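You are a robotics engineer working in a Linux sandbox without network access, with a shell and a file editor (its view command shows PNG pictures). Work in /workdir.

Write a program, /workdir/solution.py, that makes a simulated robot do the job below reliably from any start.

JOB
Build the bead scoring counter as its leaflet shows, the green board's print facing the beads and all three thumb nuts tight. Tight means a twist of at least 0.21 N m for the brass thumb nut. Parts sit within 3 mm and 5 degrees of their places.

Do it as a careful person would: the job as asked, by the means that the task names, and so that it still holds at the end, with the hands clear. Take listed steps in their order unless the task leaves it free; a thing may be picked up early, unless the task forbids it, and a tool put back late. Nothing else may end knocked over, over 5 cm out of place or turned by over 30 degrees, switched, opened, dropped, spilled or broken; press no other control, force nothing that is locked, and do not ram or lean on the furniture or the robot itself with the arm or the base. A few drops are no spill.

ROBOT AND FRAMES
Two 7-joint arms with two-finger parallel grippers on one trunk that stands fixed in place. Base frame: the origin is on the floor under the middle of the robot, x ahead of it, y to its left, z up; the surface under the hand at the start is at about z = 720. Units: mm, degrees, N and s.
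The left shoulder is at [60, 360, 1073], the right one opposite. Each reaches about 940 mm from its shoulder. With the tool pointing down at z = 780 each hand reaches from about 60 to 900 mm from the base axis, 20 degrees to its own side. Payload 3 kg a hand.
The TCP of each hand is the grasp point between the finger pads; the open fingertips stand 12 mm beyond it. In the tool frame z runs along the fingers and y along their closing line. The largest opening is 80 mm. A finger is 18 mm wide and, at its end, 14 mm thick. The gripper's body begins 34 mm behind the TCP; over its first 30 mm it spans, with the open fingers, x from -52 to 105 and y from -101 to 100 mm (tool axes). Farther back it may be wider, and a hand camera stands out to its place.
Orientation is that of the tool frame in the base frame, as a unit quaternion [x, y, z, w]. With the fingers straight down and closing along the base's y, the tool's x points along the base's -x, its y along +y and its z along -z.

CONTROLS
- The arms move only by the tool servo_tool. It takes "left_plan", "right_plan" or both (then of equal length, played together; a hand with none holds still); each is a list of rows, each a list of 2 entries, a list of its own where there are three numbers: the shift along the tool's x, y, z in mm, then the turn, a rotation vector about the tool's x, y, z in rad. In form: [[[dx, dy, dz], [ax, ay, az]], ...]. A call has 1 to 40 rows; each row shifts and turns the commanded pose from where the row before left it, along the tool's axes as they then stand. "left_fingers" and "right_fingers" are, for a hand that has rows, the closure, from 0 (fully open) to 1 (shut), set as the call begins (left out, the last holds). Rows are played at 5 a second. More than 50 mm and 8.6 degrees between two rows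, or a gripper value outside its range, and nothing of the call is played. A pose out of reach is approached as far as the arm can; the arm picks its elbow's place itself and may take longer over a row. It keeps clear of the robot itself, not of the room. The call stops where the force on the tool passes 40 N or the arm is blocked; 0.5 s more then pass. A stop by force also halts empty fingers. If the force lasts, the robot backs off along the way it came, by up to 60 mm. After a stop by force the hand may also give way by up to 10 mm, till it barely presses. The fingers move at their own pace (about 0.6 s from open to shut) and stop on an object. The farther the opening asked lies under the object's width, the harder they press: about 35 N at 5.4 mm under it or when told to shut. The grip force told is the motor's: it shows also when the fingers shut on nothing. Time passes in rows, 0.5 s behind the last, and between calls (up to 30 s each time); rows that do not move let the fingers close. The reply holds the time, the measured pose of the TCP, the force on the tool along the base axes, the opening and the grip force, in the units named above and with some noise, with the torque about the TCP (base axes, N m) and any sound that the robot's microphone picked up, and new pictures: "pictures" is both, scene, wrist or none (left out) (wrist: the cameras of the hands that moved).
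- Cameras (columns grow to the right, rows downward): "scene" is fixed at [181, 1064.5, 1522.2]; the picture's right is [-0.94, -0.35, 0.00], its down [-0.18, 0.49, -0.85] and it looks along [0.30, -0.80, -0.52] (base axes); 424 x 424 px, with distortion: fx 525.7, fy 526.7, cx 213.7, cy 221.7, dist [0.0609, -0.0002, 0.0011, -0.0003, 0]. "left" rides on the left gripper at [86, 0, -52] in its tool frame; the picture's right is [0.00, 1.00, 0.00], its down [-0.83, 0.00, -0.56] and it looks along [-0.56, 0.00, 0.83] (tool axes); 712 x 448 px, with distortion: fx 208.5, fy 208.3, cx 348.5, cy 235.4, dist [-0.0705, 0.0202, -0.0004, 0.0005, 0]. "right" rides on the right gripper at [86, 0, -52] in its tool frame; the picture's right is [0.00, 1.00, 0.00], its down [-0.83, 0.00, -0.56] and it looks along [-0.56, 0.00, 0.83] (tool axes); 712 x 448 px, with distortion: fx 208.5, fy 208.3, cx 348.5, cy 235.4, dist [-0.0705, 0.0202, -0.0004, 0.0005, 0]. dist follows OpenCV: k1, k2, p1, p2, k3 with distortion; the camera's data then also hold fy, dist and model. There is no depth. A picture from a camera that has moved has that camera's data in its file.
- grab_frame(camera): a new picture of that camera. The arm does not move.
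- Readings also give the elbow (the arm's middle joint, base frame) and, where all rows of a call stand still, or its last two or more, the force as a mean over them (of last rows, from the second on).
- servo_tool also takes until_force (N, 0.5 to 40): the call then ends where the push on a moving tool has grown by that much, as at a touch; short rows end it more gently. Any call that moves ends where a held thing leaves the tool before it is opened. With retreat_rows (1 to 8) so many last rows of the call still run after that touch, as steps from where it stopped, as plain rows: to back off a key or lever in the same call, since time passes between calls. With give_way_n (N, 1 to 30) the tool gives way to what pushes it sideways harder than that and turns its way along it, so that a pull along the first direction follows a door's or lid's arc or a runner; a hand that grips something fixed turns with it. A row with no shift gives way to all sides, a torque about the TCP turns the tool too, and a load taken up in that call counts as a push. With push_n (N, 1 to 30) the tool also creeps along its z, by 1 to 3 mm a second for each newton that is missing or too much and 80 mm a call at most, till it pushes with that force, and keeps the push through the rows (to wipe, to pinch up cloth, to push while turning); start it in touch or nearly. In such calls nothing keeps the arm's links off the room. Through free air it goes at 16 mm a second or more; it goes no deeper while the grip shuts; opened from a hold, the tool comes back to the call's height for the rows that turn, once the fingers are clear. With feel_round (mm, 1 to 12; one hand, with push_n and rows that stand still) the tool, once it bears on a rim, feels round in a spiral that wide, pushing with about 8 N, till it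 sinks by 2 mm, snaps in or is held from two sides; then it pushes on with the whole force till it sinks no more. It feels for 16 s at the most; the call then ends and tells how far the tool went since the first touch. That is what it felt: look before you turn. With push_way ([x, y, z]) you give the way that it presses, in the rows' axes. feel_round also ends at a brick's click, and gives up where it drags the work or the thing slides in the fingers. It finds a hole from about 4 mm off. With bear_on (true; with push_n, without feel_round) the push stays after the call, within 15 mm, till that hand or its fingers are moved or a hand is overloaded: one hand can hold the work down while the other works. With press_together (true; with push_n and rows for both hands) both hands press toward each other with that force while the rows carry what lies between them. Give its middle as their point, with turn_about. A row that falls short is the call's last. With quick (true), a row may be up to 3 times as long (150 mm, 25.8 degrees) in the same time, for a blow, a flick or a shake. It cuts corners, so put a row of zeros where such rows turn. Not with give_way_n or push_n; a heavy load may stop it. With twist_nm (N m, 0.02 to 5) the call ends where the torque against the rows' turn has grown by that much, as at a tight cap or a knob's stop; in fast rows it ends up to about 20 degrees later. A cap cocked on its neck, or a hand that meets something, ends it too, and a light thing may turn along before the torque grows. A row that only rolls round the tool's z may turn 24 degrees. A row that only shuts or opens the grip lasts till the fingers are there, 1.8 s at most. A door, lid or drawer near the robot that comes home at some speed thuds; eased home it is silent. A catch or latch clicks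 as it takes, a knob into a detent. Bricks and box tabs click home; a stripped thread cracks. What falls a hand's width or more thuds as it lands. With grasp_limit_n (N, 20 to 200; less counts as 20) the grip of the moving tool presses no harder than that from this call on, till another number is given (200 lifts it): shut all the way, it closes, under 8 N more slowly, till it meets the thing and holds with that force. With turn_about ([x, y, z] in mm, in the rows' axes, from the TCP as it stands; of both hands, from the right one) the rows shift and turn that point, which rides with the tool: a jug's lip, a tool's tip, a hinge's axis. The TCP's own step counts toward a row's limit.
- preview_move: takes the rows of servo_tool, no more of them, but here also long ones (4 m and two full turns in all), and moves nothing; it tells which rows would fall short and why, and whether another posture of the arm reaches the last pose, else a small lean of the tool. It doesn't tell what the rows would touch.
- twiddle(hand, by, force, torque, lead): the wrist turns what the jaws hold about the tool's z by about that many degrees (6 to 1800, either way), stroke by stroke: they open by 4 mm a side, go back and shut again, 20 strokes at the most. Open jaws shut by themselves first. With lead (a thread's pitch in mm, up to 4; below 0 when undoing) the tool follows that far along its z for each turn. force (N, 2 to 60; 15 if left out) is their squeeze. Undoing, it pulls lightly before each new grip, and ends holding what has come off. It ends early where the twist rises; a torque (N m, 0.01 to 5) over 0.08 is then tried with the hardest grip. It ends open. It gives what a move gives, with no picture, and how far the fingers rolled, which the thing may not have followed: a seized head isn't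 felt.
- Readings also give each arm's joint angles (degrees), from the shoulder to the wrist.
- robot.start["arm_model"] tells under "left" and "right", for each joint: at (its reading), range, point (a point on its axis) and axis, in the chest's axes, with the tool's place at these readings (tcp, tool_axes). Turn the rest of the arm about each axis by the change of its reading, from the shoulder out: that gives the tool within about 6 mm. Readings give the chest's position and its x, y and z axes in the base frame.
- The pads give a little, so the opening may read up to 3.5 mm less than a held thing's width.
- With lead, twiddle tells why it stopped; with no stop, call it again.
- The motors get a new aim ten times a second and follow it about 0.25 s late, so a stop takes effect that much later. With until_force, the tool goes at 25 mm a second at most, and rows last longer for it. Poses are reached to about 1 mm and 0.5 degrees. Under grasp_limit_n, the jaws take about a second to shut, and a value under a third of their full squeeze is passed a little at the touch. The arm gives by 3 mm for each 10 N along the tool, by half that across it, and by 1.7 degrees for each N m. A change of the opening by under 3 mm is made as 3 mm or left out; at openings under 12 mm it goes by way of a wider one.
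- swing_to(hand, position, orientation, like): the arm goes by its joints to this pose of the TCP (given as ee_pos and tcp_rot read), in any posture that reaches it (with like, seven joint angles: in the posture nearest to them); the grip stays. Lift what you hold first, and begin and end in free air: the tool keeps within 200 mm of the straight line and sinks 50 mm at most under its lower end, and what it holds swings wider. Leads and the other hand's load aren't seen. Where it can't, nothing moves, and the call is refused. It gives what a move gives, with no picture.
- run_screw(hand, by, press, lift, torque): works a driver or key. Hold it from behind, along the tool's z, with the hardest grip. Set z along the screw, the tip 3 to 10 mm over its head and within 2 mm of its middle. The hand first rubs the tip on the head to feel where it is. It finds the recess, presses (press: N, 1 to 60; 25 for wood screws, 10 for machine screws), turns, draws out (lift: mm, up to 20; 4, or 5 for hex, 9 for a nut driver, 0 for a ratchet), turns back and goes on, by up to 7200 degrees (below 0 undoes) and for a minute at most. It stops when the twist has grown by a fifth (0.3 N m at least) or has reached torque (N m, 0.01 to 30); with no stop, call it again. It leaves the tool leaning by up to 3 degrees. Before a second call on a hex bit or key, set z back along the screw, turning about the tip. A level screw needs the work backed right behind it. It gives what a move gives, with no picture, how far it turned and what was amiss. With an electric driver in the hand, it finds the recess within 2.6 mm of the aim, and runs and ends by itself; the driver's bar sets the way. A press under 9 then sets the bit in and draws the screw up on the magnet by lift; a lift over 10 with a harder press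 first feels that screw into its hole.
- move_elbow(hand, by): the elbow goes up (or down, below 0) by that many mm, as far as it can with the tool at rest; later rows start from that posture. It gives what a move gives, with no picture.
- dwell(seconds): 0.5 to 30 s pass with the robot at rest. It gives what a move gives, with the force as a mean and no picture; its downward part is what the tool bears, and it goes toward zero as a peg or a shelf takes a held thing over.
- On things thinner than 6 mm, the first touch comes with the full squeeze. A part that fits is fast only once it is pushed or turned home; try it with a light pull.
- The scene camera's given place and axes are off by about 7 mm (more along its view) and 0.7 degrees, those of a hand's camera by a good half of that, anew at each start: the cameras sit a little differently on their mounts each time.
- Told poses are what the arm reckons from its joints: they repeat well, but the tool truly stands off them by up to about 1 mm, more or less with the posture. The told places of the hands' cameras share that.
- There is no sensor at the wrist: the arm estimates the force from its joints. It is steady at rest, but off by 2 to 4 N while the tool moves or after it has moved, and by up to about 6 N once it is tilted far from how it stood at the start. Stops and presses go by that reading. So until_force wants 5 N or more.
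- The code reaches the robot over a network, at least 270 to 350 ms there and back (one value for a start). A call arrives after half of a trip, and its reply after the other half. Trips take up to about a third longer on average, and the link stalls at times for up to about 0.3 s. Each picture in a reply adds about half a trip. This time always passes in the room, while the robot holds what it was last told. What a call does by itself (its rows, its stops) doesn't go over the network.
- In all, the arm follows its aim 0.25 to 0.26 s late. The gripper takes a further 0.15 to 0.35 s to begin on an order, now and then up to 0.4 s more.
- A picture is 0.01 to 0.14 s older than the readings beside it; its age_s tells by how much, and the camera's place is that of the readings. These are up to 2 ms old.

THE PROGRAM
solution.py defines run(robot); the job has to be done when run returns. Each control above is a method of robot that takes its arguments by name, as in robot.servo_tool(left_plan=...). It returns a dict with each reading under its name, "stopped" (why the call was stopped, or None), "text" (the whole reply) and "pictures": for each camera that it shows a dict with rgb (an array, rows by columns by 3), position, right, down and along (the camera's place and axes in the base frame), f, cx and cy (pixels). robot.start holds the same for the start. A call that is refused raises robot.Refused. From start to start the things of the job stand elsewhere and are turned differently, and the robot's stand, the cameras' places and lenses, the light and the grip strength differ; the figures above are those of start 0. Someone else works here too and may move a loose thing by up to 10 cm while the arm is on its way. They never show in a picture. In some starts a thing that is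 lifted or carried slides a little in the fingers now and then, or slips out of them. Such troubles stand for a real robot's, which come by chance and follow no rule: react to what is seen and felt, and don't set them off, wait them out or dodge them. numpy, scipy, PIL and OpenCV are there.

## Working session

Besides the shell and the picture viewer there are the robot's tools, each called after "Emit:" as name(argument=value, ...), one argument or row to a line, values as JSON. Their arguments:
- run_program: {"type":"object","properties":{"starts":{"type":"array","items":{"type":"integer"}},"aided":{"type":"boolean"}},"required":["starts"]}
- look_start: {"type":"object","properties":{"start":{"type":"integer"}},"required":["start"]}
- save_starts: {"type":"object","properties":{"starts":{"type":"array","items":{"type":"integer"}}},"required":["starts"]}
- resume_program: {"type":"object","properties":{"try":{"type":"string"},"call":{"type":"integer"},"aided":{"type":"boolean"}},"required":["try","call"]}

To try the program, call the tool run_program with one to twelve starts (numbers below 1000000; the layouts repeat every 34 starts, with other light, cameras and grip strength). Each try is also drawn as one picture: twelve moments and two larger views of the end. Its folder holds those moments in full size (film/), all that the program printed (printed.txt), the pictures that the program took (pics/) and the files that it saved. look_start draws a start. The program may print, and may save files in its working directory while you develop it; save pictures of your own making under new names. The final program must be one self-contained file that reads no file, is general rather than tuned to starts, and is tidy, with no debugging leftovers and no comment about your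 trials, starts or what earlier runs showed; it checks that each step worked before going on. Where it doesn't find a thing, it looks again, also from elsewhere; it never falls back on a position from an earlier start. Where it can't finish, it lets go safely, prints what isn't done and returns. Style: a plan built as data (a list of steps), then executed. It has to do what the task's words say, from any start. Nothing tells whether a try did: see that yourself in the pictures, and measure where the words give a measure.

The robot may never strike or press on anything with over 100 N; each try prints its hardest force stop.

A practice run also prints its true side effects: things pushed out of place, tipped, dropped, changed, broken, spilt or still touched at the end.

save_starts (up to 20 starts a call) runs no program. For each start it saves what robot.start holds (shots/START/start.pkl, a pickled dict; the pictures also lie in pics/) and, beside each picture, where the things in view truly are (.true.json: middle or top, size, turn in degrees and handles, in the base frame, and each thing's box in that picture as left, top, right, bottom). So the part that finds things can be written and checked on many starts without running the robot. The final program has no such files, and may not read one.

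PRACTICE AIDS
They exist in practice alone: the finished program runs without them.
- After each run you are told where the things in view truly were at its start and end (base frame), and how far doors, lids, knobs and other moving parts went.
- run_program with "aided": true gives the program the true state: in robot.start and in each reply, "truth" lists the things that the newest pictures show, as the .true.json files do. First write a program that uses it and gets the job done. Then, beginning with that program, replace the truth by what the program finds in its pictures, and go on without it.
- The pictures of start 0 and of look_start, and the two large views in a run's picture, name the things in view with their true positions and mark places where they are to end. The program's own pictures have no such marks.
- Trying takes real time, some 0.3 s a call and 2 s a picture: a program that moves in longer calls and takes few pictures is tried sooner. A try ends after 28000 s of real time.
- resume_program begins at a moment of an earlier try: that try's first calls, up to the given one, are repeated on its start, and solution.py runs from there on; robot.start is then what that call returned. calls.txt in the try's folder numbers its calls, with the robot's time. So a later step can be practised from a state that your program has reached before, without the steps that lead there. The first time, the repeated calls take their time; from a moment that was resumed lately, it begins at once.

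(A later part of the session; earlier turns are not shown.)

```bash
cd /workdir && cat src/c_find.py src/d_arm.py
```

```text
UNSEEN = np.array([0.6, 0.0, 0.0])     # the tone given to what no view shows: like neither the table nor a part


def median_tone(views, grid):
    layers = []
    for view in views:
        pixels = view.project(grid)
        layer = view.sample(pixels, view.tone)
        layer[~view.shows(pixels) | (unit(grid - view.place)[..., 2] > -0.5)] = np.inf
        layers.append(layer)
    layers = np.sort(layers, 0)
    count = np.isfinite(layers).sum(0, keepdims=True)
    middle = sum(np.take_along_axis(layers, np.maximum(k, 0), 0)[0] for k in ((count - 1) // 2, count // 2)) / 2
    return np.where(count[0] > 0, middle, UNSEEN).astype(np.float32)


def mosaic(views, area, z, step=1.0):
    """The level z from above in table tones: the median of what the views show, and the points of that level."""
    grid = level_grid(area, z, step)
    return np.concatenate([median_tone(views, grid[row:row + 40]) for row in range(0, len(grid), 40)]), grid


def box(u, v, half_x, half_y):
    return (np.abs(u) <= half_x) & (np.abs(v) <= half_y)


def best_match(grid, size, yaws, *terms):
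    """Where a pattern fits best. Each term is a weight, an image and the zone (of u, v) to average it over."""
    step = grid[1, 0, 0] - grid[0, 0, 0]
    x, y = np.mgrid[-int(size / step):int(size / step) + 1, -int(size / step):int(size / step) + 1] * step
    best = (-np.inf, None, None)
    for yaw in yaws:
        u, v = np.einsum("ij,ikl->jkl", frame(yaw)[:2, :2], [x, y])
        score = 0
        for weight, image, zone in terms:
            kernel = zone(u, v).astype(np.float32)
            score = score + weight * cv2.filter2D(image.astype(np.float32), -1, kernel / kernel.sum(),
                                                  borderType=cv2.BORDER_CONSTANT)
        if score.max() > best[0]:
            best = (score.max(), grid[np.unravel_index(score.argmax(), score.shape)], frame(yaw))
    return best


def brown_in(tones):
    return (tones[..., 1] > 0.1) & (tones[..., 0] < -0.2)


def grey_in(tones):
    return (tones[..., 1] < -0.08) & (tones[..., 2] < -0.12)


def strangeness(tones):
    """0 on bare table, lit or shaded, 1 on anything else."""
    shade = np.clip(-tones[..., :1], 0, 0.7)
    off = tones - np.clip(tones, shade * [-1, 0, 0], shade * [0, 0.15, 0.8])
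    return np.clip(np.abs(off / [0.5, 0.12, 0.3]).max(-1) * 1.5 - 0.5, 0, 1)


def table_top(tones):
    """The part of a mosaic that the bare wood encloses."""
    wood = ndimage.binary_opening(strangeness(tones) < 0.3, iterations=3)
    labels, top = ndimage.label(wood)[0], np.zeros(wood.shape, np.uint8)
    if wood.any():
        largest = labels == np.bincount(labels[wood]).argmax()
        cv2.fillPoly(top, [cv2.convexHull(np.argwhere(largest)[:, ::-1].astype(np.int32))], 1)
    return top > 0


def steepest(views, place, count):
    """The views that look down on a place most nearly from above."""
    showing = [view for view in views if view.shows(view.project(place[None]))[0]]
    return sorted(showing, key=lambda view: unit(place - view.place)[2])[:count]


def find_base(views):
    tones, grid = mosaic(views, AREA, BASE_TOP - 5, 2.0)
    score, place, axes = best_match(grid, 125, range(-44, 45, 4),
                                    (0.5, brown_in(tones), lambda u, v: box(u, v, 27, 92)),
                                    (0.5, grey_in(tones), lambda u, v: box(u, v, 41, 110) & ~box(u, v, 30, 96)))
    if score < 0.7:
        return None
    return fit(views, BASE, np.r_[place[:2], BASE_TOP], axes, SLIDE_AND_TURN)[:2]


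def find_bar(views, area=AREA):
    tones, grid = mosaic(views, area, TABLE + BAR_HEIGHT, 2.0)
    brown = brown_in(tones)
    score, place, axes = best_match(grid, 125, range(-90, 90, 4),
                                    (1, brown, lambda u, v: box(u, v, 28, 94)),
                                    (-1, brown | grey_in(tones), lambda u, v: box(u, v, 41, 107) & ~box(u, v, 31, 97)))
    if score < 0.45:
        return None
    place, axes, share = best_fit(steepest(views, place, 5), BAR, [place + k * axes[:, 1] for k in range(-25, 26, 5)],
                                  axes, SLIDE_AND_TURN, (6, 4, 2, 1.2))
    return (place, axes) if share > 0.55 else None


def find_board(views, area=AREA):
    """The upright board: where all views see green over its height."""
    images, levels = [ndimage.grey_closing(greenness(view), 7) / 100 for view in views], []
    for z in (TABLE + 35, TABLE + 85, TABLE + 140):
        grid, green, count = level_grid(area, z, 3.0), 0, 0
        for view, image in zip(views, images):
            pixels = view.project(grid)
            green, count = green + view.sample(pixels, image) * view.shows(pixels), count + view.shows(pixels)
        levels.append(green / (count + 0.5))
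    green, top = np.min(levels, 0), table_top(mosaic(views, area, TABLE, 3.0)[0])
    score, place, axes = best_match(grid, 110, range(-90, 90, 3),
                                    (1, green * ndimage.binary_erosion(top, iterations=10),
                                     lambda u, v: box(u, v, 3, 78)),
                                    (-0.7, green, lambda u, v: box(u, v, 45, 100) & ~box(u, v, 6, 83)))
    if score < 0.25:
        return None
    place, axes, share = fit(views, GREEN_BOARD, level(place, BOARD_TOP), axes, [8, 8, 2, 0, 2, 5], (10, 6, 3, 1.5))
    return (place, axes) if share > 0.3 else None


def fit_board(view, expected, slack):
    """The board near where it is expected: by its edges, from there and from where its green lies."""
    green = fit([view], GREEN_BOARD, *expected, slack, (12, 8, 4, 2))[:2]
    return max((fit([view], BOARD, *start, slack) for start in (expected, green)), key=lambda result: result[2])


def find_leaflet(views, base):
    """The middle of the leaflet's lower edge, behind the base."""
    area = (base[0][0] + 80, base[0][0] + 340, base[0][1] - 330, base[0][1] + 330)
    tones, grid = mosaic(views, area, TABLE + 2, 2.0)
    paper = grey_in(tones) & (tones[..., 0] > -0.8)
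    score, place, axes = best_match(grid, 240, yaw_of(base[1]) + np.arange(-16, 17, 2),
                                    (1, paper, lambda u, v: box(u - 8, v, 8, 210)),
                                    (-1, paper, lambda u, v: box(u, v, 16, 230) & ~box(u - 8, v, 8, 212)))
    return (place, axes) if score > 0.4 else None


def ring_mean(image, inner, outer):
    r = np.hypot(*np.mgrid[-outer:outer + 1, -outer:outer + 1])
    kernel = ((r >= inner) & (r <= outer)).astype(np.float32)
    return cv2.filter2D(image.astype(np.float32), -1, kernel / kernel.sum())


def peaks(score, least, apart):
    return list(zip(*np.nonzero((score > least) & (score == ndimage.maximum_filter(score, 2 * apart + 1)))))


def colour_name(tone):
    light, red, yellow = tone
    if red > 0.45:
        return "red"
    if light < -0.7 and yellow < 0.15:
        return "black"
    return "white" if red < -0.07 and yellow < -0.05 else "yellow"


def tone_at(views, points):
    """The median tone that the views show at these points."""
    seen = [view.sample(pixels, view.tone)[view.shows(pixels)]
            for view in views for pixels in [view.project(points)]]
    return np.median(np.concatenate(seen), 0) if sum(map(len, seen)) else np.zeros(3)


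def judge_round(views, spot, expected=None):
    """The bead or nut that best explains the views at this spot, as (kind, place, share), or None.

    For the expected kind a good outline is enough, since a shiny top may mirror what stands behind it."""
    best = None
    for shape, z in ((BEAD, BEAD_HEIGHT / 2), (NUT, NUT_HEIGHT)):
        place, _, share = fit(views, shape, np.r_[spot[:2], TABLE + z], np.eye(3), SLIDE, (7, 4, 2, 1.2))
        top = np.r_[place[:2], TABLE + (18 if shape is BEAD else NUT_HEIGHT)]
        face, hole = tone_at(views, top + circle(11)), tone_at(views, top + circle(1.5))
        kind = colour_name(face) if shape is BEAD else "nut"
        pierced = hole[0] < face[0] - 0.2 or kind in ("red", "black") or face[2] > 0.6
        brassy = face[1] < 0.3 and (face[0] > -0.3 or face[2] > 0.2)
        likely = share > 0.45 and pierced and (shape is BEAD or brassy) or share > 0.55 and kind == expected
        if likely and (best is None or share > best[2]):
            best = (kind, place, share)
    return best


def find_rounds(views, area=AREA):
    """The beads and nuts that lie on the table."""
    tones, grid = mosaic(views, area, TABLE + 16, 1.0)
    strange = strangeness(tones)
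    around = ring_mean(strange, 24, 30)
    blobs = cv2.GaussianBlur(ring_mean(strange, 0, 16) - around, None, 4)
    holes = np.where(around < 0.75, ring_mean(tones[..., 0], 6, 10) - ring_mean(tones[..., 0], 0, 3), 0)
    found = []
    for spot in peaks(holes, 0.3, 10) + peaks(blobs, 0.25, 14):
        if not any(np.linalg.norm(place[:2] - grid[spot][:2]) < 22 and share > 0.7 for _, place, share in found):
            found += filter(None, [judge_round(steepest(views, grid[spot], 3), grid[spot])])
    found.sort(key=lambda entry: -entry[2])
    return [entry for k, entry in enumerate(found)
            if all(np.linalg.norm(entry[1][:2] - other[1][:2]) > 22 for other in found[:k])]


def tops_stack(view, centre, colour):
    """Whether a bead shows on its rod by its outline or its colour, where the bead under it cannot."""
    rod = level(centre, BASE_TOP) + np.r_[circle(5.5), circle(5.5, TIP - BASE_TOP)]
    view = view.past([centre - [0, 0, BEAD_HEIGHT - 2] + 1.05 * BEAD.bodies[0], rod])
    light, red, yellow = tone_at([view], centre + np.r_[circle(10, 9), circle(13, 8)])
    coloured = {"white": light > 0.02 and red < -0.08, "yellow": light > -0.3 and yellow > 0.25,
                "red": red > 0.6, "black": light < -0.8}[colour]
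    return fit([view], BEAD, centre, np.eye(3), [1, 1, 0.3, 0, 0, 0], (2.5, 1.5))[2] > (0.15 if coloured else 0.45)


def shows_blank(view, board):
    """Whether the view shows the side of the board that has no light print along its top."""
    pixels = view.project(block(board, [0, -70, -45], [0, 70, -8], 1.0))
    light = view.sample(pixels, view.tone)[view.shows(pixels), 0]
    return len(light) > 3000 and np.mean(light > np.percentile(light, 25) + 0.5) < 0.02


def sight_hanging_frame(view, expected):
    """The pose of the frame as it hangs from the fingers."""
    drop = np.array([0, 0, SHOULDER - BASE_TOP])
    place, axes, share = fit([view], Shape([], [line - drop for line in FRAME.lines]),
                             expected[0] + expected[1] @ drop, expected[1], [0.4, 0.4, 1.5, 2, 2, 2], (8, 4, 2, 1.2))
    return (place - axes @ drop, axes) if share > 0.4 else expected


def board_lean(view, bar):
    """By how many degrees the board under the bar leans away from the rods, as its left edge shows; or None."""
    middle = fit([view], BAR, *bar, [2, 2, 2, 0.5, 0.5, 0.5])[0]
    foot = level(middle + GROOVE * bar[1][:, 0], BOARD_TOP - BOARD_HEIGHT)
    edge = Shape([], [strokes([2, BOARD_HALF, 75], [2, BOARD_HALF, 125], 12)])
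    _, axes, share = fit([view], edge, foot, bar[1], [0, 0, 0, 0, 3, 0], (10, 5, 2, 1.2))
    return np.degrees(axes[:, 2] @ bar[1][:, 0]) if share > 0.6 else None


SIDE = {"left": 1, "right": -1}


def tool_axes(yaw=0.0, pitch=0.0):
    """The tool pointing down. At yaw 0 its camera is toward the robot; a pitch above 0 lowers the camera."""
    return frame(yaw) @ turn([0, 1, 0], -pitch) @ np.diag([-1.0, 1.0, -1.0])


class Solid:
    """The convex body that some points span."""

    def __init__(self, *points):
        self.points = np.concatenate(points)
        self.faces = np.unique(ConvexHull(self.points).equations.round(3), axis=0)
        self.low, self.high = self.points.min(0) - 40, self.points.max(0) + 40


def clearance(solids, points):
    """How near the nearest point is to any of the solids, up to 40 mm; below 0 inside."""
    least = 40.0
    for solid in solids:
        near = points[((points > solid.low) & (points < solid.high)).all(1)]
        least = (near @ solid.faces[:, :3].T + solid.faces[:, 3]).max(1).min(initial=least)
    return least


def wheel(radius, y):
    return circle(radius, y, 16)[:, [0, 2, 1]]


# The hand in the tool's axes. The wrist and the forearm from the wrist joint, with y toward the joint's housing.
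FINGER_BOXES = corners([-9, 0, -6], [9, 14, 10]), corners([-10, 8, -34], [10, 30, -8])
HAND_SOLIDS = [Solid(corners([-21, -101, -34], [21, 101, -34]), corners([-31, -102, -95], [31, 102, -60])),
               Solid(circle(44, -100, 16), circle(44, -156, 16), corners([-22, -95, -130], [22, -95, -104])),
               Solid(corners([70, -16, -76], [105, 16, -40])), Solid(corners([25, -9, -96], [80, 9, -60])),
               Solid(corners([-52, -21, -68], [-20, 21, -34]))]
WRIST_SOLIDS = [Solid(wheel(46, 46), wheel(46, -25), wheel(32, -45), circle(44, -51, 16) + [88, 0, 0],
                      circle(40, 76, 16) + [88, 0, 0])]
FOREARM_SOLIDS = [Solid(wheel(53, 46), wheel(50, 95), wheel(32, 128), corners([-30, 62, 140], [30, 105, 140])),
                  Solid(corners([-30, 62, 100], [30, 105, 100]), circle(55, 205, 16), circle(62, 330, 16),
                        circle(45, 165, 16) + [0, 20, 0])]


class Arm:
    """An arm's joints, for telling which poses it reaches and what room it needs there."""

    def __init__(self, start, hand):
        model = start["arm_model"][hand]
        chest, axes = np.array(start["chest position"]), np.array(start["chest axes"])
        self.at, self.range = np.array(model["at"]), np.array(model["range"])
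        self.points, self.axes = chest + np.array(model["point"]) @ axes, unit(np.array(model["axis"]) @ axes)
        self.tcp, self.tool = tool_pose(start, hand)
        self.side = SIDE[hand]
        self.rest = np.array([380, 520 * self.side, TABLE + 300])

    def forward(self, angles):
        """For many sets of joint angles: the joints' points and axes, the TCP and the tool's axes."""
        spin, shift = np.tile(np.eye(3), (len(angles), 1, 1)), np.zeros((len(angles), 3))
        points, axes = [], []
        for point, axis, angle in zip(self.points, self.axes, (angles - self.at).T):
            points.append(spin @ point + shift)
            axes.append(spin @ axis)
            spin = spin @ turn(np.outer(angle, axis), 1)
            shift = points[-1] - spin @ point
        return np.stack(points, 1), np.stack(axes, 1), spin @ self.tcp + shift, spin @ self.tool

    def solve(self, places, tools, swivel=0.0):
        """Joint angles with the elbow up for many tool poses, and the degrees left to the nearest joint stop."""
        angles = np.tile(self.at, (len(places), 1))
        for step in range(24):
            points, axes, tcp, tool = self.forward(angles)
            if step == 0:
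                angles[:, 6] += np.degrees(np.arctan2((np.cross(tool[..., 1], tools[..., 1]) * axes[:, 6]).sum(1),
                                                      (tool[..., 1] * tools[..., 1]).sum(1)))
                continue
            error = np.c_[(places - tcp) / 300, Rotation.from_matrix(tools @ tool.transpose(0, 2, 1)).as_rotvec(),
                          np.radians(swivel - angles[:, 2]) * 0.1]
            rates = np.concatenate([np.cross(axes, tcp[:, None] - points) / 300, axes,
                                    np.broadcast_to(0.1 * np.eye(7)[:, 2:3], (len(places), 7, 1))], 2)
            change = np.linalg.solve(rates @ rates.transpose(0, 2, 1) + 0.002 * np.eye(7), rates @ error[..., None])
            angles += np.clip(np.degrees(change[..., 0]), -12, 12)
            angles[:, :6] = np.clip(angles[:, :6], *self.range[:6].T)
        middle = self.range[6].mean()
        angles[:, 6] = (angles[:, 6] - middle + 180) % 360 - 180 + middle
        spare = np.minimum(angles - self.range[:, 0], self.range[:, 1] - angles)
        spare[:, 3] = np.minimum(spare[:, 3], angles[:, 3] - 27)       # at about 27 degrees the arm is stretched
        spare[:, 6] -= 10
        return angles, np.where(np.linalg.norm(error[:, :6], axis=1) < 0.01, spare.min(1), -1)

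    def links(self, angles):
        """The poses of the forearm and of the wrist, for each set of joint angles."""
        points, axes, tcp, tool = self.forward(angles)
        wrist, side, up = points[:, 4], -self.side * axes[:, 5], -tool[..., 2]
        back = axes[:, 4] * np.sign(((points[:, 3] - wrist) * axes[:, 4]).sum(1, keepdims=True))
        out = unit(tcp - wrist - up * ((tcp - wrist) * up).sum(1, keepdims=True))
        return (wrist, np.stack([np.cross(side, back), side, back], 2)), (wrist, np.stack([out, side, up], 2))

    def room(self, places, tools, gap, obstacles, swivel=0.0):
        """For many tool poses: about how far (mm) each may be missed without a touch or a joint's stop."""
        angles, spare = self.solve(places, tools, swivel)
        forearm, wrist = self.links(angles)
        fingers = [Solid(FINGER_BOXES[k] * [1, side, 1] + [0, side * gap / 2, 0]) for k in (0, 1) for side in (1, -1)]
        lowest = np.min([(tools[:, 2] @ solid.points.T).min(1) for solid in HAND_SOLIDS], 0) + places[:, 2]
        from_other = np.linalg.norm((places - self.rest * [1, -1, 1])[:, :2], axis=1) - 320
        rooms = np.where(spare > 0, np.min([2 * spare, 2 * (lowest - TABLE), from_other], 0), -99.0)
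        for k in np.flatnonzero(rooms > 0):
            local = (obstacles - places[k]) @ tools[k]
            rooms[k] = min(rooms[k], 2 * clearance(fingers, local) + 4, clearance(HAND_SOLIDS, local),
                           clearance(WRIST_SOLIDS, (obstacles - wrist[0][k]) @ wrist[1][k]),
                           clearance(FOREARM_SOLIDS, (obstacles - forearm[0][k]) @ forearm[1][k]))
        return rooms


def block(pose, low, high, step=9):
    """Points that fill a box in the frame of a part."""
    spans = [np.linspace(a, b, int(np.ceil((b - a) / step)) + 1) for a, b in zip(low, high)]
    return pose[0] + np.stack(np.meshgrid(*spans), -1).reshape(-1, 3) @ pose[1].T
```

```bash
cd /workdir && cat src/e_world.py src/f_hand.py src/g_plan.py
```

```text
HOME_ROD = {"white": 0, "yellow": 1, "red": 2}        # four of each, then a black bead on every rod


@dataclass(eq=False)
class Loose:
    """A bead or a nut on the table."""
    kind: str
    place: np.ndarray


def inside(pose, points, half_x, half_y, x=0.0):
    local = (points - pose[0]) @ pose[1]
    return box(local[..., 0] - x, local[..., 1], half_x, half_y)


def level(place, z):
    return np.r_[place[:2], z]


class World:
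    """What is known of the table. Poses are (place, axes)."""

    def __init__(self):
        self.base = self.bar = self.board = self.stand = self.leaflet = None
        self.loose, self.clutter, self.bare = [], np.zeros((0, 3)), np.zeros((0, 3))
        self.stacks, self.nuts_on = [0, 0, 0], [False, False, False]
        self.board_in = self.bar_on = self.frame_out = False

    def changed(self, **state):
        """The same table in another state, to plan ahead."""
        other = copy.copy(self)
        vars(other).update(state)
        return other

    def of_kind(self, kind):
        return [item for item in self.loose if item.kind == kind]

    def missing(self):
        """The kinds of bead or nut of which fewer are known than are still needed."""
        needed = {"black": sum(count < 5 for count in self.stacks), "nut": self.nuts_on.count(False),
                  **{colour: 4 - self.stacks[index] for colour, index in HOME_ROD.items()}}
        return [kind for kind, count in needed.items() if len(self.of_kind(kind)) < count]

    def rod(self, index, z):
        return level(self.base[0] + self.base[1] @ HOLES[index], z)

    def seated_board(self):
        return self.base[0] + self.base[1] @ [GROOVE, 0, BOARD_TOP - BASE_TOP], self.base[1]

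    def seated_bar(self):
        return self.rod(1, SHOULDER + BAR_HEIGHT), self.base[1]

    def leaning_leaflet(self):
        return self.leaflet[0], self.leaflet[1] @ turn([0, 1, 0], 32)

    def bead_columns(self):
        return [self.rod(k, BASE_TOP) + np.r_[circle(19), circle(19, BEAD_HEIGHT * count + 1)]
                for k, count in enumerate(self.stacks) if count and not self.frame_out]

    def screens(self):
        """Tall things that hide the table behind them."""
        boxes = [(self.seated_board() if self.board_in else self.board, [-3, -82, -160], [3, 82, 3]),
                 (self.bar_on and self.seated_bar(), [-30, -96, -15], [30, 96, 15]),
                 (self.leaflet and self.leaning_leaflet(), [0, -212, 0], [1, 212, 315])]
        return [pose[0] + corners(low, high) @ pose[1].T for pose, low, high in boxes if pose] + self.bead_columns()

    def taken(self, points, margin):
        """Which points lie on the jig, the bar, the board's stand or the leaflet."""
        zones = [(self.base, 43.5, 116, 0), (None if self.bar_on else self.bar, 29, 95, 0), (self.stand, 22, 92, 0),
                 (self.leaflet, 150, 210, 150)]
        return np.any([inside(pose, points, x + margin, y + margin, middle)
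                       for pose, x, y, middle in zones if pose], 0)

    def note_clutter(self, views):
        """Whatever else is large on the table is kept clear of, up to the height of the board."""
        tones, grid = mosaic(views, AREA, TABLE + 15, 4.0)
        top = table_top(tones)
        solid = ndimage.binary_closing(grey_in(tones) & top & ~self.taken(grid, 12), np.ones((9, 9)))
        solid = ndimage.binary_opening(solid, np.ones((15, 15)))
        core = ndimage.binary_erosion(solid, iterations=4)
        rim, wall = (grid[mask & ~ndimage.binary_erosion(mask)][::2] for mask in (solid, core))
        self.clutter = np.concatenate([rim] + [wall + [0, 0, z] for z in range(15, 160, 20)])
        self.bare = grid[::5, ::5][ndimage.binary_erosion(top & ~solid, iterations=15)[::5, ::5]]

    def obstacles(self, *but):
        """Points on everything that the arms must keep clear of, but for some parts or rods."""
        parts = [self.clutter, block(self.base, [-43.5, -116, -8], [43.5, 116, -8])]
        if not self.frame_out:
            parts.append(block(self.base, [-29, -95, 0], [29, 95, 0]))
            for k, count in enumerate(self.stacks):
                parts += [self.rod(k, z) + circle(4 if z < SHOULDER else 2.5, 0, 4)
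                          for z in np.arange(TIP, BASE_TOP, -10) if k not in but]
                parts += [self.rod(k, BASE_TOP + 10 * n) + circle(18, 0, 12) for n in range(1, 2 * count + 1)]
        parts += [item.place + circle(15 if item.kind == "nut" else 18, z, 16)
                  for item in self.loose if item not in but for z in (0, -8 if item.kind == "nut" else 8)]
        board = self.seated_board() if self.board_in else self.board
        if board and "board" not in but:
            parts.append(block(board, [0, -80, -150], [0, 80, 0]))
        if self.stand:
            parts.append(block(self.stand, [-22, -92, 0], [22, 92, 0]))
        bar = self.seated_bar() if self.bar_on else self.bar
        if bar and "bar" not in but:
            parts.append(block(bar, [-29, -95, -BAR_HEIGHT], [29, 95, 0], 14))
        if self.leaflet:
            parts.append(block(self.leaning_leaflet(), [-3, -214, 0], [-3, 214, 315], 12))
        return np.concatenate(parts)


TRAVEL = TABLE + 265        # at this height of the TCP a hand clears everything on the table
DRIFT = 18                  # degrees that an upper arm may wander round its axis
STILL = [[0, 0, 0], [0, 0, 0]]
UP = np.array([0.0, 0.0, 1.0])


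class Trouble(Exception):
    """A step did not go as it should."""


@dataclass
class Grip:
    """For a kind of part: how far the fingers open round it, and between which widths they shut on it."""
    opening: float
    least: float
    most: float


GRIPS = {"nut": Grip(44, 27, 31), "bar": Grip(74, 55, 60.5), "board": Grip(26, 2, 6), "frame": Grip(30, 6, 11),
         **dict.fromkeys(("white", "yellow", "red", "black"), Grip(50, 32.5, 37))}


@dataclass
class Load:
    """A part in the fingers: its pose and the tool's at one moment, and the tool's where it was taken."""
    kind: str
    part: tuple
    tool: tuple
    origin: tuple


def carried(pose, before, after):
    """Where a pose goes when it rides along from one pose to another."""
    spin = after[1] @ before[1].T
    return after[0] + spin @ (pose[0] - before[0]), spin @ pose[1]


def eased(seat, corner, shift, tilt):
    """The pose of a part whose corner is shifted from its seat, and which is tilted about that corner."""
    axes = seat[1] @ turn(tilt, 1)
    return seat[0] + seat[1] @ np.add(corner, shift) - axes @ corner, axes


def degrees_between(axes, other):
    return np.degrees(Rotation.from_matrix(axes.T @ other).magnitude())


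def lean_and_yaw(tool):
    """A tool's orientation as a yaw followed by a lean (a rotation vector in degrees)."""
    axis = np.cross(UP, -tool[:, 2])
    lean = unit(axis + 1e-12) * np.degrees(np.arctan2(np.linalg.norm(axis), -tool[2, 2]))
    return lean, yaw_of(-turn(lean, -1) @ tool)


class Hand:
    """One arm with its gripper and its camera."""

    def __init__(self, robot, name):
        self.robot, self.name, self.arm = robot, name, Arm(robot.start, name)
        self.reply, self.mount = robot.start, np.zeros(6)
        self.aim = self.pose
        self.load = None

    @property
    def pose(self):
        return tool_pose(self.reply, self.name)

    @property
    def gap(self):
        return self.reading("finger_gap")

    @property
    def part(self):
        """The pose of the part in the fingers."""
        return carried(self.load.part, self.load.tool, self.pose)

    @part.setter
    def part(self, pose):
        self.load.part, self.load.tool = pose, self.pose

    def pose_for(self, goal):
        """Where the tool stands when the part in the fingers is at the goal."""
        return carried(self.load.tool, self.load.part, goal)

    def reading(self, name):
        return self.reply[f"{self.name}_{name}"]

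    def play(self, rows, opening=None, look=False, **options):
        """Plays rows. Tells whether a touch or a twist that the options ask for has ended them."""
        if opening is not None:
            options[self.name + "_fingers"] = float(np.clip(1 - opening / 80, 0, 1))
        try:
            for first in range(0, len(rows), 40):
                options[self.name + "_plan"] = rows[first:first + 40]
                self.reply = self.robot.servo_tool(pictures="wrist" if look and first + 40 >= len(rows) else "none",
                                                   **options)
                if self.reply["stopped"]:
                    break
        except self.robot.Refused as refusal:
            self.aim = self.pose
            raise Trouble(refusal) from None
        (place, tool), (aim, aim_tool), stop = self.pose, self.aim, self.reply["stopped"] or ""
        short = (rows[0] is not STILL and "until_force" not in options
                 and (np.linalg.norm(place - aim) > 4 or degrees_between(tool, aim_tool) > 3))
        pull = 1 if stop or short else 0.15
        self.aim = (aim + pull * (place - aim),
                    Rotation.from_rotvec(pull * Rotation.from_matrix(tool @ aim_tool.T).as_rotvec()).as_matrix()
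                    @ aim_tool)
        if self.load and self.gap < 0.7 * GRIPS[self.load.kind].least:
            self.load = None
            raise Trouble("it has slipped out of the fingers")
        if "as much as was asked" in stop or ("twist_nm" in options and ("torque" in stop or "twist" in stop)):
            return True
        if stop or short:
            raise Trouble(stop or "the arm fell short")
        return False

    def move(self, *poses, step=30, angle=8.4, rest=0, **options):
        """Goes through the poses in rows of at most step (mm) and angle (degrees), then rests for some rows."""
        rows = []
        for place, tool in poses:
            start, axes = self.aim
            spin = Rotation.from_matrix(axes.T @ tool).as_rotvec()
            count = int(np.ceil(max(np.linalg.norm(place - start) / step, np.degrees(np.linalg.norm(spin)) / angle, 1)))
            for _ in range(count):
                rows.append([((place - start) @ axes / count).tolist(), (spin / count).tolist()])
                axes = axes @ Rotation.from_rotvec(spin / count).as_matrix()
            self.aim = np.array(place, float), tool
        return self.play(rows + [STILL] * rest, **options)

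    def view(self, *poses, **options):
        """Goes through the poses and takes a picture at the last."""
        self.move(*poses, rest=2, look=True, **options)
        return View(self.reply, self.name, self.mount)

    def route(self, place, tool, height=TRAVEL):
        """Poses that lead up, over and down to a pose, turning the way round that the wrist allows."""
        start, axes = self.aim
        height = max(height, place[2])
        ends = level(start, max(start[2], height)), level(place, height)
        (lean, yaw), (new_lean, new_yaw) = lean_and_yaw(axes), lean_and_yaw(tool)
        bearing = [np.degrees(np.arctan2(*(end - self.arm.points[0])[1::-1])) for end in ends]
        roll = self.arm.solve(ends[1][None], tool[None])[0][0, 6] - self.reading("joint angles")[6]
        expected = bearing[1] - bearing[0] + self.arm.side * roll
        swing = (new_yaw - yaw - expected + 180) % 360 - 180 + expected
        count = max(np.linalg.norm(ends[1] - ends[0]) / 45, np.hypot(swing, np.linalg.norm(new_lean - lean)) / 8, 1)
        over = [(ends[0] + k * (ends[1] - ends[0]), turn(lean + k * (new_lean - lean), 1) @ tool_axes(yaw + k * swing))
                for k in np.linspace(0, 1, int(np.ceil(count)) + 1)]
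        return over + [(place, tool)] * bool(place[2] < height)

    def rise(self, z=TRAVEL):
        """The pose straight above the hand."""
        return level(self.aim[0], max(z, self.aim[0][2])), self.aim[1]

    def descend(self, place, tool):
        self.move((place, tool), step=5, until_force=8)
        if self.pose[0][2] > place[2] + 2.5:
            raise Trouble("the hand has met something")

    def ease_in(self, seat, corner, stages):
        """Sets the part into a snug seat corner first. Each stage is a shift of that corner and a tilt about it."""
        for stage in stages:
            self.move(self.pose_for(eased(seat, corner, *stage)), step=1.5, angle=0.7, until_force=10)

    def roll_left(self, way):
        """How many degrees the wrist can still roll: clockwise from above for way 1, the other way for -1."""
        sign = -way * self.arm.side
        return sign * (self.arm.range[6, int(sign > 0)] - self.reading("joint angles")[6]) - 12

    def roll(self, degrees, sink=0.0, **options):
        count = int(abs(degrees) // 23) + 1
        poses = [(self.aim[0] - k * sink * UP, self.aim[1] @ frame(k * degrees)) for k in np.arange(1, count + 1) / count]
        return self.move(*poses, angle=24, **options)

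    def lift_elbow(self, slack=3):
        """Takes up the posture that the plans reckon with, where the upper arm is over slack degrees from it."""
        place, tool = self.aim
        angles = self.arm.solve(place[None], tool[None])[0][0]
        off = np.abs(angles - self.reading("joint angles"))
        if off[2] > slack or off[4] > 60:
            try:
                self.reply = self.robot.swing_to(hand=self.name, position=place.tolist(), like=angles.tolist(),
                                                 orientation=Rotation.from_matrix(tool).as_quat().tolist())
            except self.robot.Refused:
                self.reply = self.robot.move_elbow(hand=self.name, by=100)
            self.aim = self.pose

    def grip(self, kind, force=200):
        """Shuts the fingers, and lets go again if what they hold is not as wide as it should be."""
        self.move(rest=2, opening=0, grasp_limit_n=force)
        width = self.gap
        if not GRIPS[kind].least < width < GRIPS[kind].most:
            self.move(rest=1, opening=GRIPS[kind].opening)
            raise Trouble(f"the fingers shut to {width:.1f} mm")

    def carry(self, kind, part):
        self.load = Load(kind, part, self.pose, self.pose)

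    def release(self, opening):
        self.load = None
        self.move(rest=2, opening=opening)

    def withdraw(self):
        """Goes straight up, with open fingers unless they carry something."""
        with contextlib.suppress(Trouble):
            self.move(rest=3)
        if not self.load:
            self.move(rest=1, opening=max(self.gap + 10 * (self.reading("gripper_force") > 5), 26))
        self.move(self.rise(self.aim[0][2] + 30 * (self.aim[0][2] < TRAVEL - 30)), step=5)
        self.move(self.rise(), step=20)
        if not self.load:
            self.lift_elbow(DRIFT)

    def park(self):
        if np.linalg.norm(self.aim[0] - self.arm.rest) > 20:
            self.move(*self.route(self.arm.rest, tool_axes()), step=48)
            self.lift_elbow(DRIFT)


AMPLE, ENOUGH, LEAST = 20.0, 8.0, 3.0        # room round the arm, in mm
PITCHES = (0, -10, 10, -20, -30, 20, -40, -50, -5, 5, -15, 15, -25, -35, -45)
YAWS = np.arange(0, 360, 10)
FACING = np.array([0, 180, 10, -10, 170, 190, 20, -20, 160, 200, 30, -30, 150, 210, 40, -40, 140, 220])


@dataclass
class Carry:
    """A way to move a part: the hand, its poses at both ends, and the least room at either."""
    hand: object = None
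    pick: tuple = None
    put: tuple = None
    room: float = -99.0
    worth: float = -99.0


def grasp_height(pitch):
    """The height of the TCP over the table at which the fingertips just clear it."""
    return 2 + 12 * np.cos(np.radians(pitch)) + 9 * abs(np.sin(np.radians(pitch)))


def entry_tilt(end, lean=4):
    """How the board is turned to meet its groove with the corner at one end first."""
    return -10 * end, lean, 0


def roomiest(hand, places, tools, gap, obstacles, costs=0.0):
    """Of some poses, the one with the most room less its cost: that pose and its room."""
    places = np.broadcast_to(places, (len(tools), 3))
    rooms = np.minimum(hand.arm.room(places, np.array(tools), gap, obstacles), AMPLE)
    best = np.argmax(rooms - costs)
    return (places[best].copy(), tools[best]), rooms[best]


def at_rod(world, index, kind):
    """The poses in which a hand leaves a bead or a nut on a rod."""
    obstacles = world.obstacles(index)

    @functools.cache
    def put(hand, pitch):
        if kind == "nut" and pitch:
            return None, -99.0
        if kind == "nut":
            return roomiest(hand, world.rod(index, TIP + 10), [tool_axes(yaw) for yaw in FACING], 40, obstacles,
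                            0.2 * np.arange(len(FACING)))
        return roomiest(hand, world.rod(index, SHOULDER - 11 + grasp_height(pitch)),
                        [tool_axes(yaw, pitch) for yaw in FACING], 44, obstacles, 0.2 * np.arange(len(FACING)))
    return put


def at_spot(world, item, spot):
    """The poses in which a hand sets a bead or a nut down on the table."""
    obstacles = world.obstacles(item)

    def put(hand, pitch):
        return roomiest(hand, level(spot, TABLE + grasp_height(pitch)), [tool_axes(yaw, pitch) for yaw in YAWS],
                        GRIPS[item.kind].opening, obstacles, 0.01 * np.abs((YAWS + 180) % 360 - 180))
    return put


def plan_carry(world, item, put, hands):
    """The best way to take a bead or a nut to where put says, with the tool leaning alike at both ends."""
    best, obstacles = Carry(), world.obstacles(item)
    for pitch in PITCHES:
        for rank, hand in enumerate(hands):
            cost = 0.1 * abs(pitch) + rank
            end, end_room = put(hand, pitch) if AMPLE - cost > best.worth else (None, -99.0)
            if end_room - cost > best.worth:
                swing = np.abs((YAWS - lean_and_yaw(end[1])[1] + 180) % 360 - 180)
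                start, room = roomiest(hand, level(item.place, TABLE + grasp_height(pitch)),
                                       [tool_axes(yaw, pitch) for yaw in YAWS], GRIPS[item.kind].opening, obstacles,
                                       0.01 * swing)
                if min(room, end_room) - cost > best.worth:
                    best = Carry(hand, start, end, min(room, end_room), min(room, end_room) - cost)
    return best


def free_spot(world, item, side=0):
    """An open place on the table in front of the jig, near its middle; with side, toward that hand."""
    x, y, _ = world.bare.T
    spots = world.bare[(x > 380) & (x < world.base[0][0] - 100) & (np.abs(y - 50 * side) < 190)]
    apart = KDTree(world.obstacles(item)[:, :2]).query(spots[:, :2])[0]
    return spots[np.argmax(np.minimum(apart, 55) - 0.08 * np.linalg.norm(spots[:, :2] - [480, 100 * side], axis=1))]


def best_carry(world, kind, index, hands):
    """Of the parts of a kind, the one that is best taken to a rod: the way and the part."""
    items, put = world.of_kind(kind), at_rod(world, index, kind)
    best = Carry(), next(iter(items), None)
    for item in items:
        if best[0].worth < AMPLE:
            best = max(best, (plan_carry(world, item, put, hands), item), key=lambda entry: entry[0].worth)
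    return best


def plan_shift(world, item, hands):
    """The best way to take a bead or a nut to an open place."""
    side = hands[0].arm.side if len(hands) == 1 else 0
    return plan_carry(world, item, at_spot(world, item, free_spot(world, item, side)), hands)


def best_shift(world, items, teams):
    """The part that one of the teams of hands can best take to an open place: the way and the part.

    Where that is a close thing because of a neighbour, it is the neighbour."""
    def best(world, items):
        return max(((plan_shift(world, item, hands), item) for item in items for hands in teams),
                   key=lambda entry: entry[0].worth)

    carry, item = best(world, items)
    for other in world.loose if carry.room < ENOUGH else ():
        if other not in items and np.linalg.norm(other.place - item.place) < 75:
            without = world.changed(loose=[rest for rest in world.loose if rest is not other])
            first = best(world, [other])
            if min(first[0].room, best(without, [item])[0].room) > max(LEAST, carry.room + 2):
                return first
    return carry, item


def plan_board(world, hand, reverse):
    """The best pose in which to take the board by its top, so that the fingers come between two rods, and its room."""
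    (seat, seat_axes), own = world.seated_board(), hand.arm.side * PITCH / 2
    axes, way = frame(yaw_of(world.board[1])), -1 if reverse else 1
    options = list(itertools.product((2, -2, -5, -8), (own, -own), (90, -90)))
    places = np.array([world.board[0] + UP + y * axes[:, 1] for _, y, _ in options])
    tools = np.array([axes @ turn([0, 1, 0], lean) @ tool_axes(yaw) for lean, _, yaw in options])
    on_the_way = hand.arm.solve(places + (TRAVEL - BOARD_TOP) * UP, tools)[1]
    at_seat = hand.arm.solve(np.array([seat + seat_axes @ [15, way * y, 25] for _, y, _ in options]),
                             np.array([seat_axes @ turn(entry_tilt(way * np.sign(y)), 1) @ tool_axes(way * yaw)
                                       for _, y, yaw in options]))[1]
    return roomiest(hand, places, tools, GRIPS["board"].opening, world.obstacles("board"),
                    0.3 * np.arange(len(options)) + 2 * np.maximum(12 - np.minimum(on_the_way + 4, at_seat), 0))


def plan_bar(world, hands):
    """The best way to take the bar, at or near its middle, and put it on the rods."""
    def at(bar, gap, obstacles):
        foot = bar[0] + (grasp_height(pitch) - BAR_HEIGHT) * UP
        return roomiest(hand, [foot + way * offset * bar[1][:, 1] for way in (1, -1)],
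                        [bar[1] @ tool_axes(way * 90, pitch) for way in (1, -1)], gap, obstacles)

    best, on_table, on_frame = Carry(), world.obstacles("bar"), world.obstacles("bar", "board", 0, 1, 2)
    for (rank, hand), pitch, offset in itertools.product(enumerate(hands), (0, -10, 10, -20, -30), (0, 31, -31)):
        cost = rank + 0.3 * abs(pitch) + 0.3 * abs(offset)
        if AMPLE - cost > best.worth:
            (start, room), (end, end_room) = at(world.bar, GRIPS["bar"].opening, on_table), at(world.seated_bar(), 70, on_frame)
            if min(room, end_room) - cost > best.worth:
                best = Carry(hand, start, end, min(room, end_room), min(room, end_room) - cost)
    return best
```

```bash
cd /workdir && sed -n 1,330p src/h_job.py
```

```text
# Where each hand looks from: x, y toward its own side, height over the table, yaw to that side, pitch.
SURVEY = [(500, 220, 300, 0, -15), (730, 220, 280, 0, -10), (690, 100, 270, 60, 0), (690, 100, 270, -60, 0),
          (690, 100, 270, -130, 0), (600, 0, 265, -20, 20), (540, 30, 280, 0, -15)]
SECOND_SURVEY = [(450, 330, 300, -40, 0), (450, 0, 270, 0, -25), (730, 150, 270, -170, 0), (730, 330, 270, -150, 0)]
# Offsets that are tried in turn where a part lands beside its seat.
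SEARCH = [(0, 0), (1, 0), (-1, 0), (0.5, 0.9), (-0.5, -0.9), (-0.5, 0.9), (0.5, -0.9), (2, 0), (-2, 0),
          (1.5, 0.9), (-1.5, -0.9), (-1.5, 0.9), (1.5, -0.9), (0, 1.8), (0, -1.8)]
IN_PADS = np.array([0.3, 3, 1.5, 4, 0, 0.2])        # how a part can lie between the pads, its x across them
BOARD_TRAVEL = TIP + BOARD_HEIGHT + 15
THREAD = 0.8                                        # mm a turn
TWIST = 0.4                                         # N m: the 0.21 asked for, and a reserve for the reading's error
NUT_SQUEEZE = 33                                    # N: with this grip the fingers slip round a nut at about 0.55 N m


def square(centre, reach):
    return centre[0] - reach, centre[0] + reach, centre[1] - reach, centre[1] + reach


class Job:
    """The steps of the job. Each one can be begun again after a Trouble."""

    def __init__(self, robot):
        self.robot, self.world = robot, World()
        self.hands = [Hand(robot, name) for name in SIDE]
        self.calibrated = self.retrying = False

    # Looking

    def other(self, hand):
        return next(other for other in self.hands if other is not hand)

    def holder(self, kind):
        return next((hand for hand in self.hands if hand.load and hand.load.kind == kind), None)

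    def free_hands(self):
        return [hand for hand in self.hands if not hand.load]

    def use(self, hand):
        """Gives this hand the table to itself."""
        self.hands = [hand, self.other(hand)]
        if not self.hands[1].load:
            self.hands[1].park()
        return hand

    def look_round(self, places):
        views = []
        for hand in self.free_hands():
            side, own = self.use(hand).arm.side, []
            for x, y, z, yaw, pitch in places:
                own.append(hand.view(*hand.route(np.array([x, side * y, TABLE + z]), tool_axes(side * yaw, pitch)),
                                     opening=80, step=48))
            if not self.calibrated:
                hand.mount = calibrate(own)
            views += own
        self.calibrated = True
        return views

    def front_pose(self, hand):
        """Where a hand's camera faces the frame and the other hand has room to work there."""
        axes = self.world.base[1] @ frame(-35 * hand.arm.side)
        return level(self.world.base[0], TABLE + 215) - 245 * axes[:, 0], axes @ tool_axes(0, 12)

    def front_view(self, hand):
        return hand.view(*hand.route(*self.front_pose(hand)), opening=80, step=40)

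    def unscreened(self, views):
        return [view.past(self.world.screens()) for view in views]

    def note_rounds(self, views, area=AREA):
        """Brings the beads and nuts in an area up to date."""
        world, views = self.world, self.unscreened(views)
        unseen = list(world.loose)
        for kind, place, share in find_rounds(views, area):
            known = [item for item in unseen if np.linalg.norm(item.place[:2] - place[:2]) < 15]
            if known:
                unseen.remove(known[0])
                if np.linalg.norm(known[0].place[:2] - place[:2]) > 4 and share > 0.6:
                    known[0].kind, known[0].place = kind, place
            elif share > 0.55 and not world.taken(place, 0):
                world.loose.append(Loose(kind, place))
        for item in unseen:
            face = level(item.place, TABLE + 15) + circle(10)
            near = [view for view in steepest(views, item.place, 3) if view.shows(view.project(face)).all()]
            if (near and area[0] < item.place[0] < area[1] and area[2] < item.place[1] < area[3]
                    and strangeness(tone_at(near, face)) < 0.2 and not judge_round(near, item.place, item.kind)):
                world.loose.remove(item)

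    def note_board(self, board):
        self.world.board = level(board[0], BOARD_TOP), board[1]
        if not inside(self.world.base, board[0], 43.5, 116):
            self.world.stand = level(board[0], TABLE + 20), frame(yaw_of(board[1]))

    def survey(self):
        world, views = self.world, self.look_round(SURVEY)
        if self.retrying:
            views += self.look_round(SECOND_SURVEY)
        world.base, board = find_base(views), find_board(views)
        if not (world.base and board):
            raise Trouble("the frame or the board is not to be seen")
        self.note_board(board)
        world.bar, world.leaflet = find_bar(self.unscreened(views)), find_leaflet(self.unscreened(views), world.base)
        if not (world.bar and world.leaflet):
            raise Trouble("the bar or the leaflet is not to be seen")
        world.note_clutter(self.unscreened(views))
        self.note_rounds(views)
        self.take_stock([SECOND_SURVEY])

    def take_stock(self, rounds=(SURVEY, SECOND_SURVEY)):
        """Looks for beads and nuts while some are missing."""
        for places in rounds:
            if self.world.missing():
                self.note_rounds(self.look_round(places))

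    # Moving parts on the table

    def pick(self, item, carry):
        """Takes a bead or a nut."""
        world, hand, kind = self.world, self.use(carry.hand), item.kind
        (place, tool), opening = carry.pick, GRIPS[kind].opening
        view = hand.view(*hand.route(level(place, TRAVEL), tool), opening=opening, step=48)
        self.note_rounds([view], square(place, 140))
        place, obstacles = level(item.place, place[2]), world.obstacles(item)
        if item not in world.loose or roomiest(hand, place, [tool], opening, obstacles)[1] < min(carry.room - 2, ENOUGH):
            raise Trouble("things have been moved")
        room = hand.arm.room(place[None], tool[None], opening, obstacles, hand.reading("joint angles")[2])[0]
        hand.lift_elbow(3 if room < AMPLE else DRIFT)
        found = judge_round([hand.view((place + 55 * UP, tool))], place, kind)
        if not found:
            world.loose.remove(item)
            raise Trouble("it is not there")
        item.kind, item.place = found[:2]
        if item.kind != kind or np.linalg.norm(item.place[:2] - place[:2]) > max(4, carry.room / 2):
            raise Trouble("it is not as it seemed")
        hand.descend(level(item.place, place[2]), tool)
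        hand.grip(kind)
        hand.carry(kind, (level(hand.pose[0], item.place[2]), frame(lean_and_yaw(tool)[1] + 90)))
        world.loose.remove(item)
        return hand

    def set_down(self, hand, place, tool):
        """Lowers what the hand holds till it stands, and lets go."""
        world, kind = self.world, hand.load.kind
        hand.move(*hand.route(level(place, BOARD_TRAVEL if kind == "board" else TRAVEL), tool), step=30)
        hand.move((place + 25 * UP, tool), step=20)
        hand.move((place - UP, tool), step=2, until_force=6)
        part = hand.part
        hand.release(GRIPS[kind].opening)
        if kind == "bar":
            world.bar = level(part[0], TABLE + BAR_HEIGHT), frame(yaw_of(part[1]))
        elif kind not in ("board", "frame"):
            world.loose.append(Loose(kind, level(part[0], TABLE + (NUT_HEIGHT if kind == "nut" else BEAD_HEIGHT / 2))))
        self.note_rounds([hand.view(hand.rise())], square(place, 60))

    def awkward(self):
        """The beads and nuts that no hand could take once the parts before them are on the frame."""
        later = {False: self.world.changed(stacks=[4, 4, 4]),
                 True: self.world.changed(stacks=[5, 5, 5], board_in=True, bar_on=True)}
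        return [item for item in self.world.loose for world in [later[item.kind == "nut"]]
                if plan_carry(world, item, at_rod(world, HOME_ROD.get(item.kind, 1), item.kind), self.hands).room < ENOUGH
                and plan_shift(world, item, self.hands).room < ENOUGH]

    def clear_awkward(self):
        self.bring_into_open(self.awkward())

    def bring_into_open(self, items):
        """Sets parts down in front of the jig; for those behind the rods, one hand holds the frame away."""
        world = self.world
        while items:
            holder, hands = self.holder("frame"), self.free_hands()
            carry, item = best_shift(world, items, [hands])
            if carry.room < ENOUGH and not holder and not world.board_in:
                freed = best_shift(world.changed(frame_out=True), items, [[hand] for hand in hands])[0]
                if freed.room > max(LEAST, carry.room + 2):
                    self.take_frame(self.other(freed.hand))
                    continue
            if carry.room >= LEAST:
                self.set_down(self.pick(item, carry), *carry.put)
                items = [other for other in items if other is not item and other in world.loose]
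            elif holder:
                self.return_frame(holder)
            else:
                break
        if self.holder("frame"):
            self.return_frame(self.holder("frame"))

    def take_frame(self, hand):
        world, opening = self.world, GRIPS["frame"].opening
        tools = [tool_axes(yaw, pitch) for pitch in (0, -10, -20) for yaw in (0, 180, 90, 270)]
        (place, tool), room = roomiest(self.use(hand), world.rod(1, SHOULDER + 1), tools, opening,
                                       world.obstacles(0, 1, 2), 0.3 * np.arange(len(tools)))
        if room < LEAST:
            raise Trouble("the frame is out of reach")
        base = self.sight_tips(hand.view(*hand.route(level(place, TIP + 20), tool), opening=opening, step=40))
        hand.descend(level(base[0], place[2]), tool)
        hand.grip("frame")
        hand.carry("frame", world.base)
        world.frame_out = True
        hand.move(hand.rise(place[2] + 20), step=2)
        hand.move(hand.rise(), (hand.arm.rest, tool), step=20)

    def return_frame(self, hand):
        world, (place, tool) = self.world, hand.load.origin
        self.use(hand).move((level(place, TRAVEL), tool), step=20)
        for x, y in SEARCH[:7]:
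            hand.part = sight_hanging_frame(hand.view((place + 25 * UP, tool), step=10), hand.part)
            hand.ease_in((world.base[0] + [x, y, 0], world.base[1]), (29, 95, -20), [
                ((-3, -3, 17), (-1.4, 4.5, 0)), ((-3, -3, 9), (-1.4, 4.5, 0)), ((2, 2, 9), (-1.4, 4.5, 0)),
                ((1.5, 1.5, 9), (0, 0, 0)), ((0, 0, -3), (0, 0, 0))])
            if hand.part[0][2] < BASE_TOP + 4:
                break
            hand.move(hand.rise(place[2] + 25), step=4)
        else:
            raise Trouble("the frame does not go back into the jig")
        hand.release(GRIPS["frame"].opening)
        world.frame_out = False
        world.base = fit([hand.view(hand.rise(TIP + 20))], BASE, *world.base, [1, 1, 0, 0, 0, 0.3])[:2]

    # Putting parts on the rods

    def sight_tips(self, view):
        """The pose of the frame that the tips of its rods show."""
        place, axes, share = fit([view], TIPS, *self.world.base, [1.5, 1.5, 0.7, 0, 0, 0.2], (5, 3, 1.5, 1.2))
        return (place, axes) if share > 0.35 else self.world.base

    def put_over_tips(self, hand, shape, hover, index, top, slack, stride):
        """Lowers a held part over the tips till its origin is at the height top, or within slack of it."""
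        hand.move(*hand.route(level(hover[0], TRAVEL), hover[1]), step=25 if shape is BAR else 40)
        for x, y in SEARCH:
            view = hand.view(hover, step=20)
            *held, share = fit([view], shape, *hand.part, IN_PADS, (6, 4, 2, 1.2))
            if share < 0.35:
                raise Trouble("it has turned in the fingers")
            hand.part = held
            base = self.sight_tips(view.past([held[0] + body @ held[1].T for body in shape.bodies]))
            axes = frame(yaw_of(held[1]))
            if shape is BAR:
                axes = base[1] @ frame(180 * (held[1][:, 0] @ base[1][:, 0] < 0))
            elif degrees_between(axes, held[1]) < 4:
                axes = held[1]
            place, tool = hand.pose_for((level(base[0] + base[1] @ HOLES[index], top) + [stride * x, stride * y, 0], axes))
            hand.move((level(place, hover[0][2] - 4), tool), rest=1, step=15)
            hand.move((place, tool), step=3, until_force=6)
            if hand.pose[0][2] < place[2] + slack:
                return
            hand.move(hand.rise(hover[0][2]), step=8)
        raise Trouble("it does not go over the tip")

    def fetch(self, kind, index):
        """Takes a bead or a nut for a rod. Gives the hand and a pose over that rod."""
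        world = self.world
        if self.holder("frame"):
            self.return_frame(self.holder("frame"))
        carry, item = best_carry(world, kind, index, self.hands)
        if item and carry.room < ENOUGH:
            self.bring_into_open([item])
            carry, item = best_carry(world, kind, index, self.hands)
        if not item:
            raise Trouble(f"no {kind} is to be seen")
        if carry.room < LEAST:
            raise Trouble(f"no hand gets at the {kind}")
        return self.pick(item, carry), (level(carry.put[0], carry.pick[0][2] + TIP + 10 - TABLE), carry.put[1])

    def shows_bead(self, hand, colour, index, number):
        """Looks whether the beads on a rod reach up to this one."""
        centre = self.world.rod(index, BASE_TOP + BEAD_HEIGHT * (number - 0.5))
        return any(tops_stack(hand.view(*hand.route(level(centre - shift, TRAVEL), tool_axes()), step=48), centre, colour)
                   for shift in ([90, 0, 0], [130, -40 * hand.arm.side, 0]))

    def thread_bead(self, colour, index, number):
        """Puts a bead on its rod, unless one that has slipped from the fingers is there already."""
        if not (colour in self.world.missing() and self.shows_bead(self.hands[0], colour, index, number)):
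            hand, hover = self.fetch(colour, index)
            self.put_over_tips(hand, BEAD, hover, index, SHOULDER - 1, 5, 1.8)
            hand.release(44)
            if not self.shows_bead(hand, colour, index, number):
                raise Trouble("the bead is not on the rod")
        self.world.stacks[index] = number

    # The board

    def take_board(self):
        world = self.world
        world.board = world.board or find_board(self.look_round(SURVEY))
        if not world.board:
            raise Trouble("the board is not to be seen")
        hand = self.use(min(self.hands, key=lambda hand: np.linalg.norm(hand.arm.points[0] - world.board[0])))
        axes = frame(yaw_of(world.board[1]))
        view = hand.view(*hand.route(level(world.board[0] - 150 * axes[:, 0], TRAVEL), axes @ tool_axes(0, 10)),
                         opening=80, step=48).past(world.bead_columns())
        *board, share = fit_board(view, world.board, [4, 4, 0.3, 0, 1, 2])
        if share < 0.3:
            world.board = None
            raise Trouble("the board is not where it was")
        self.note_board(board)
        board, blank, axes = world.board, shows_blank(view, board), frame(yaw_of(board[1]))
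        (place, tool), room = plan_board(world, hand, blank)
        if room < LEAST:
            raise Trouble("the board is out of reach")
        hand.lift_elbow()
        hand.move(*hand.route(place - 50 * tool[:, 2], tool), opening=GRIPS["board"].opening, step=40)
        hand.descend(place, tool)
        hand.grip("board")
        up, along = -tool[:, 2], axes[:, 1] * (-1 if blank else 1)
        offset = board[0] - hand.pose[0]
        hand.carry("board", (hand.pose[0] + up * (offset @ up) + along * (offset @ along),
                             np.c_[np.cross(along, up), along, up]))
        world.board = None
        hand.move((place + 25 * up, tool), step=3)
        return hand

    def place_board(self):
        world, goal = self.world, self.world.seated_board()
        hand = self.use(self.holder("board") or self.take_board())
        watcher, (place, tool) = self.other(hand), hand.pose_for(goal)
        behind = (block(hand.part, [0, -BOARD_HALF, 0], [0, BOARD_HALF, 0]) - goal[0]) @ goal[1][:, 0]
        free = behind.min() > 5 and degrees_between(hand.part[1], goal[1]) < 40
        hand.move(*hand.route(place + 30 * UP + 10 * goal[1][:, 0], tool, TIP + 25 if free else BOARD_TRAVEL), step=15)
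        view = self.front_view(watcher)
        for offset in (0, -1.5, 1.5, 0, -3, 3):
            hand.part = self.sight_board(view, hand.part, 0.3)
            if self.seat_board(hand, offset) and self.sight_board(watcher.view(), hand.part, 0.3)[0][2] < BOARD_TOP + 4:
                break
            hand.move(hand.rise(place[2] + 30), step=4)
            view = watcher.view()
        else:
            raise Trouble("the board does not go into the groove")
        world.board = goal
        hand.release(20)
```

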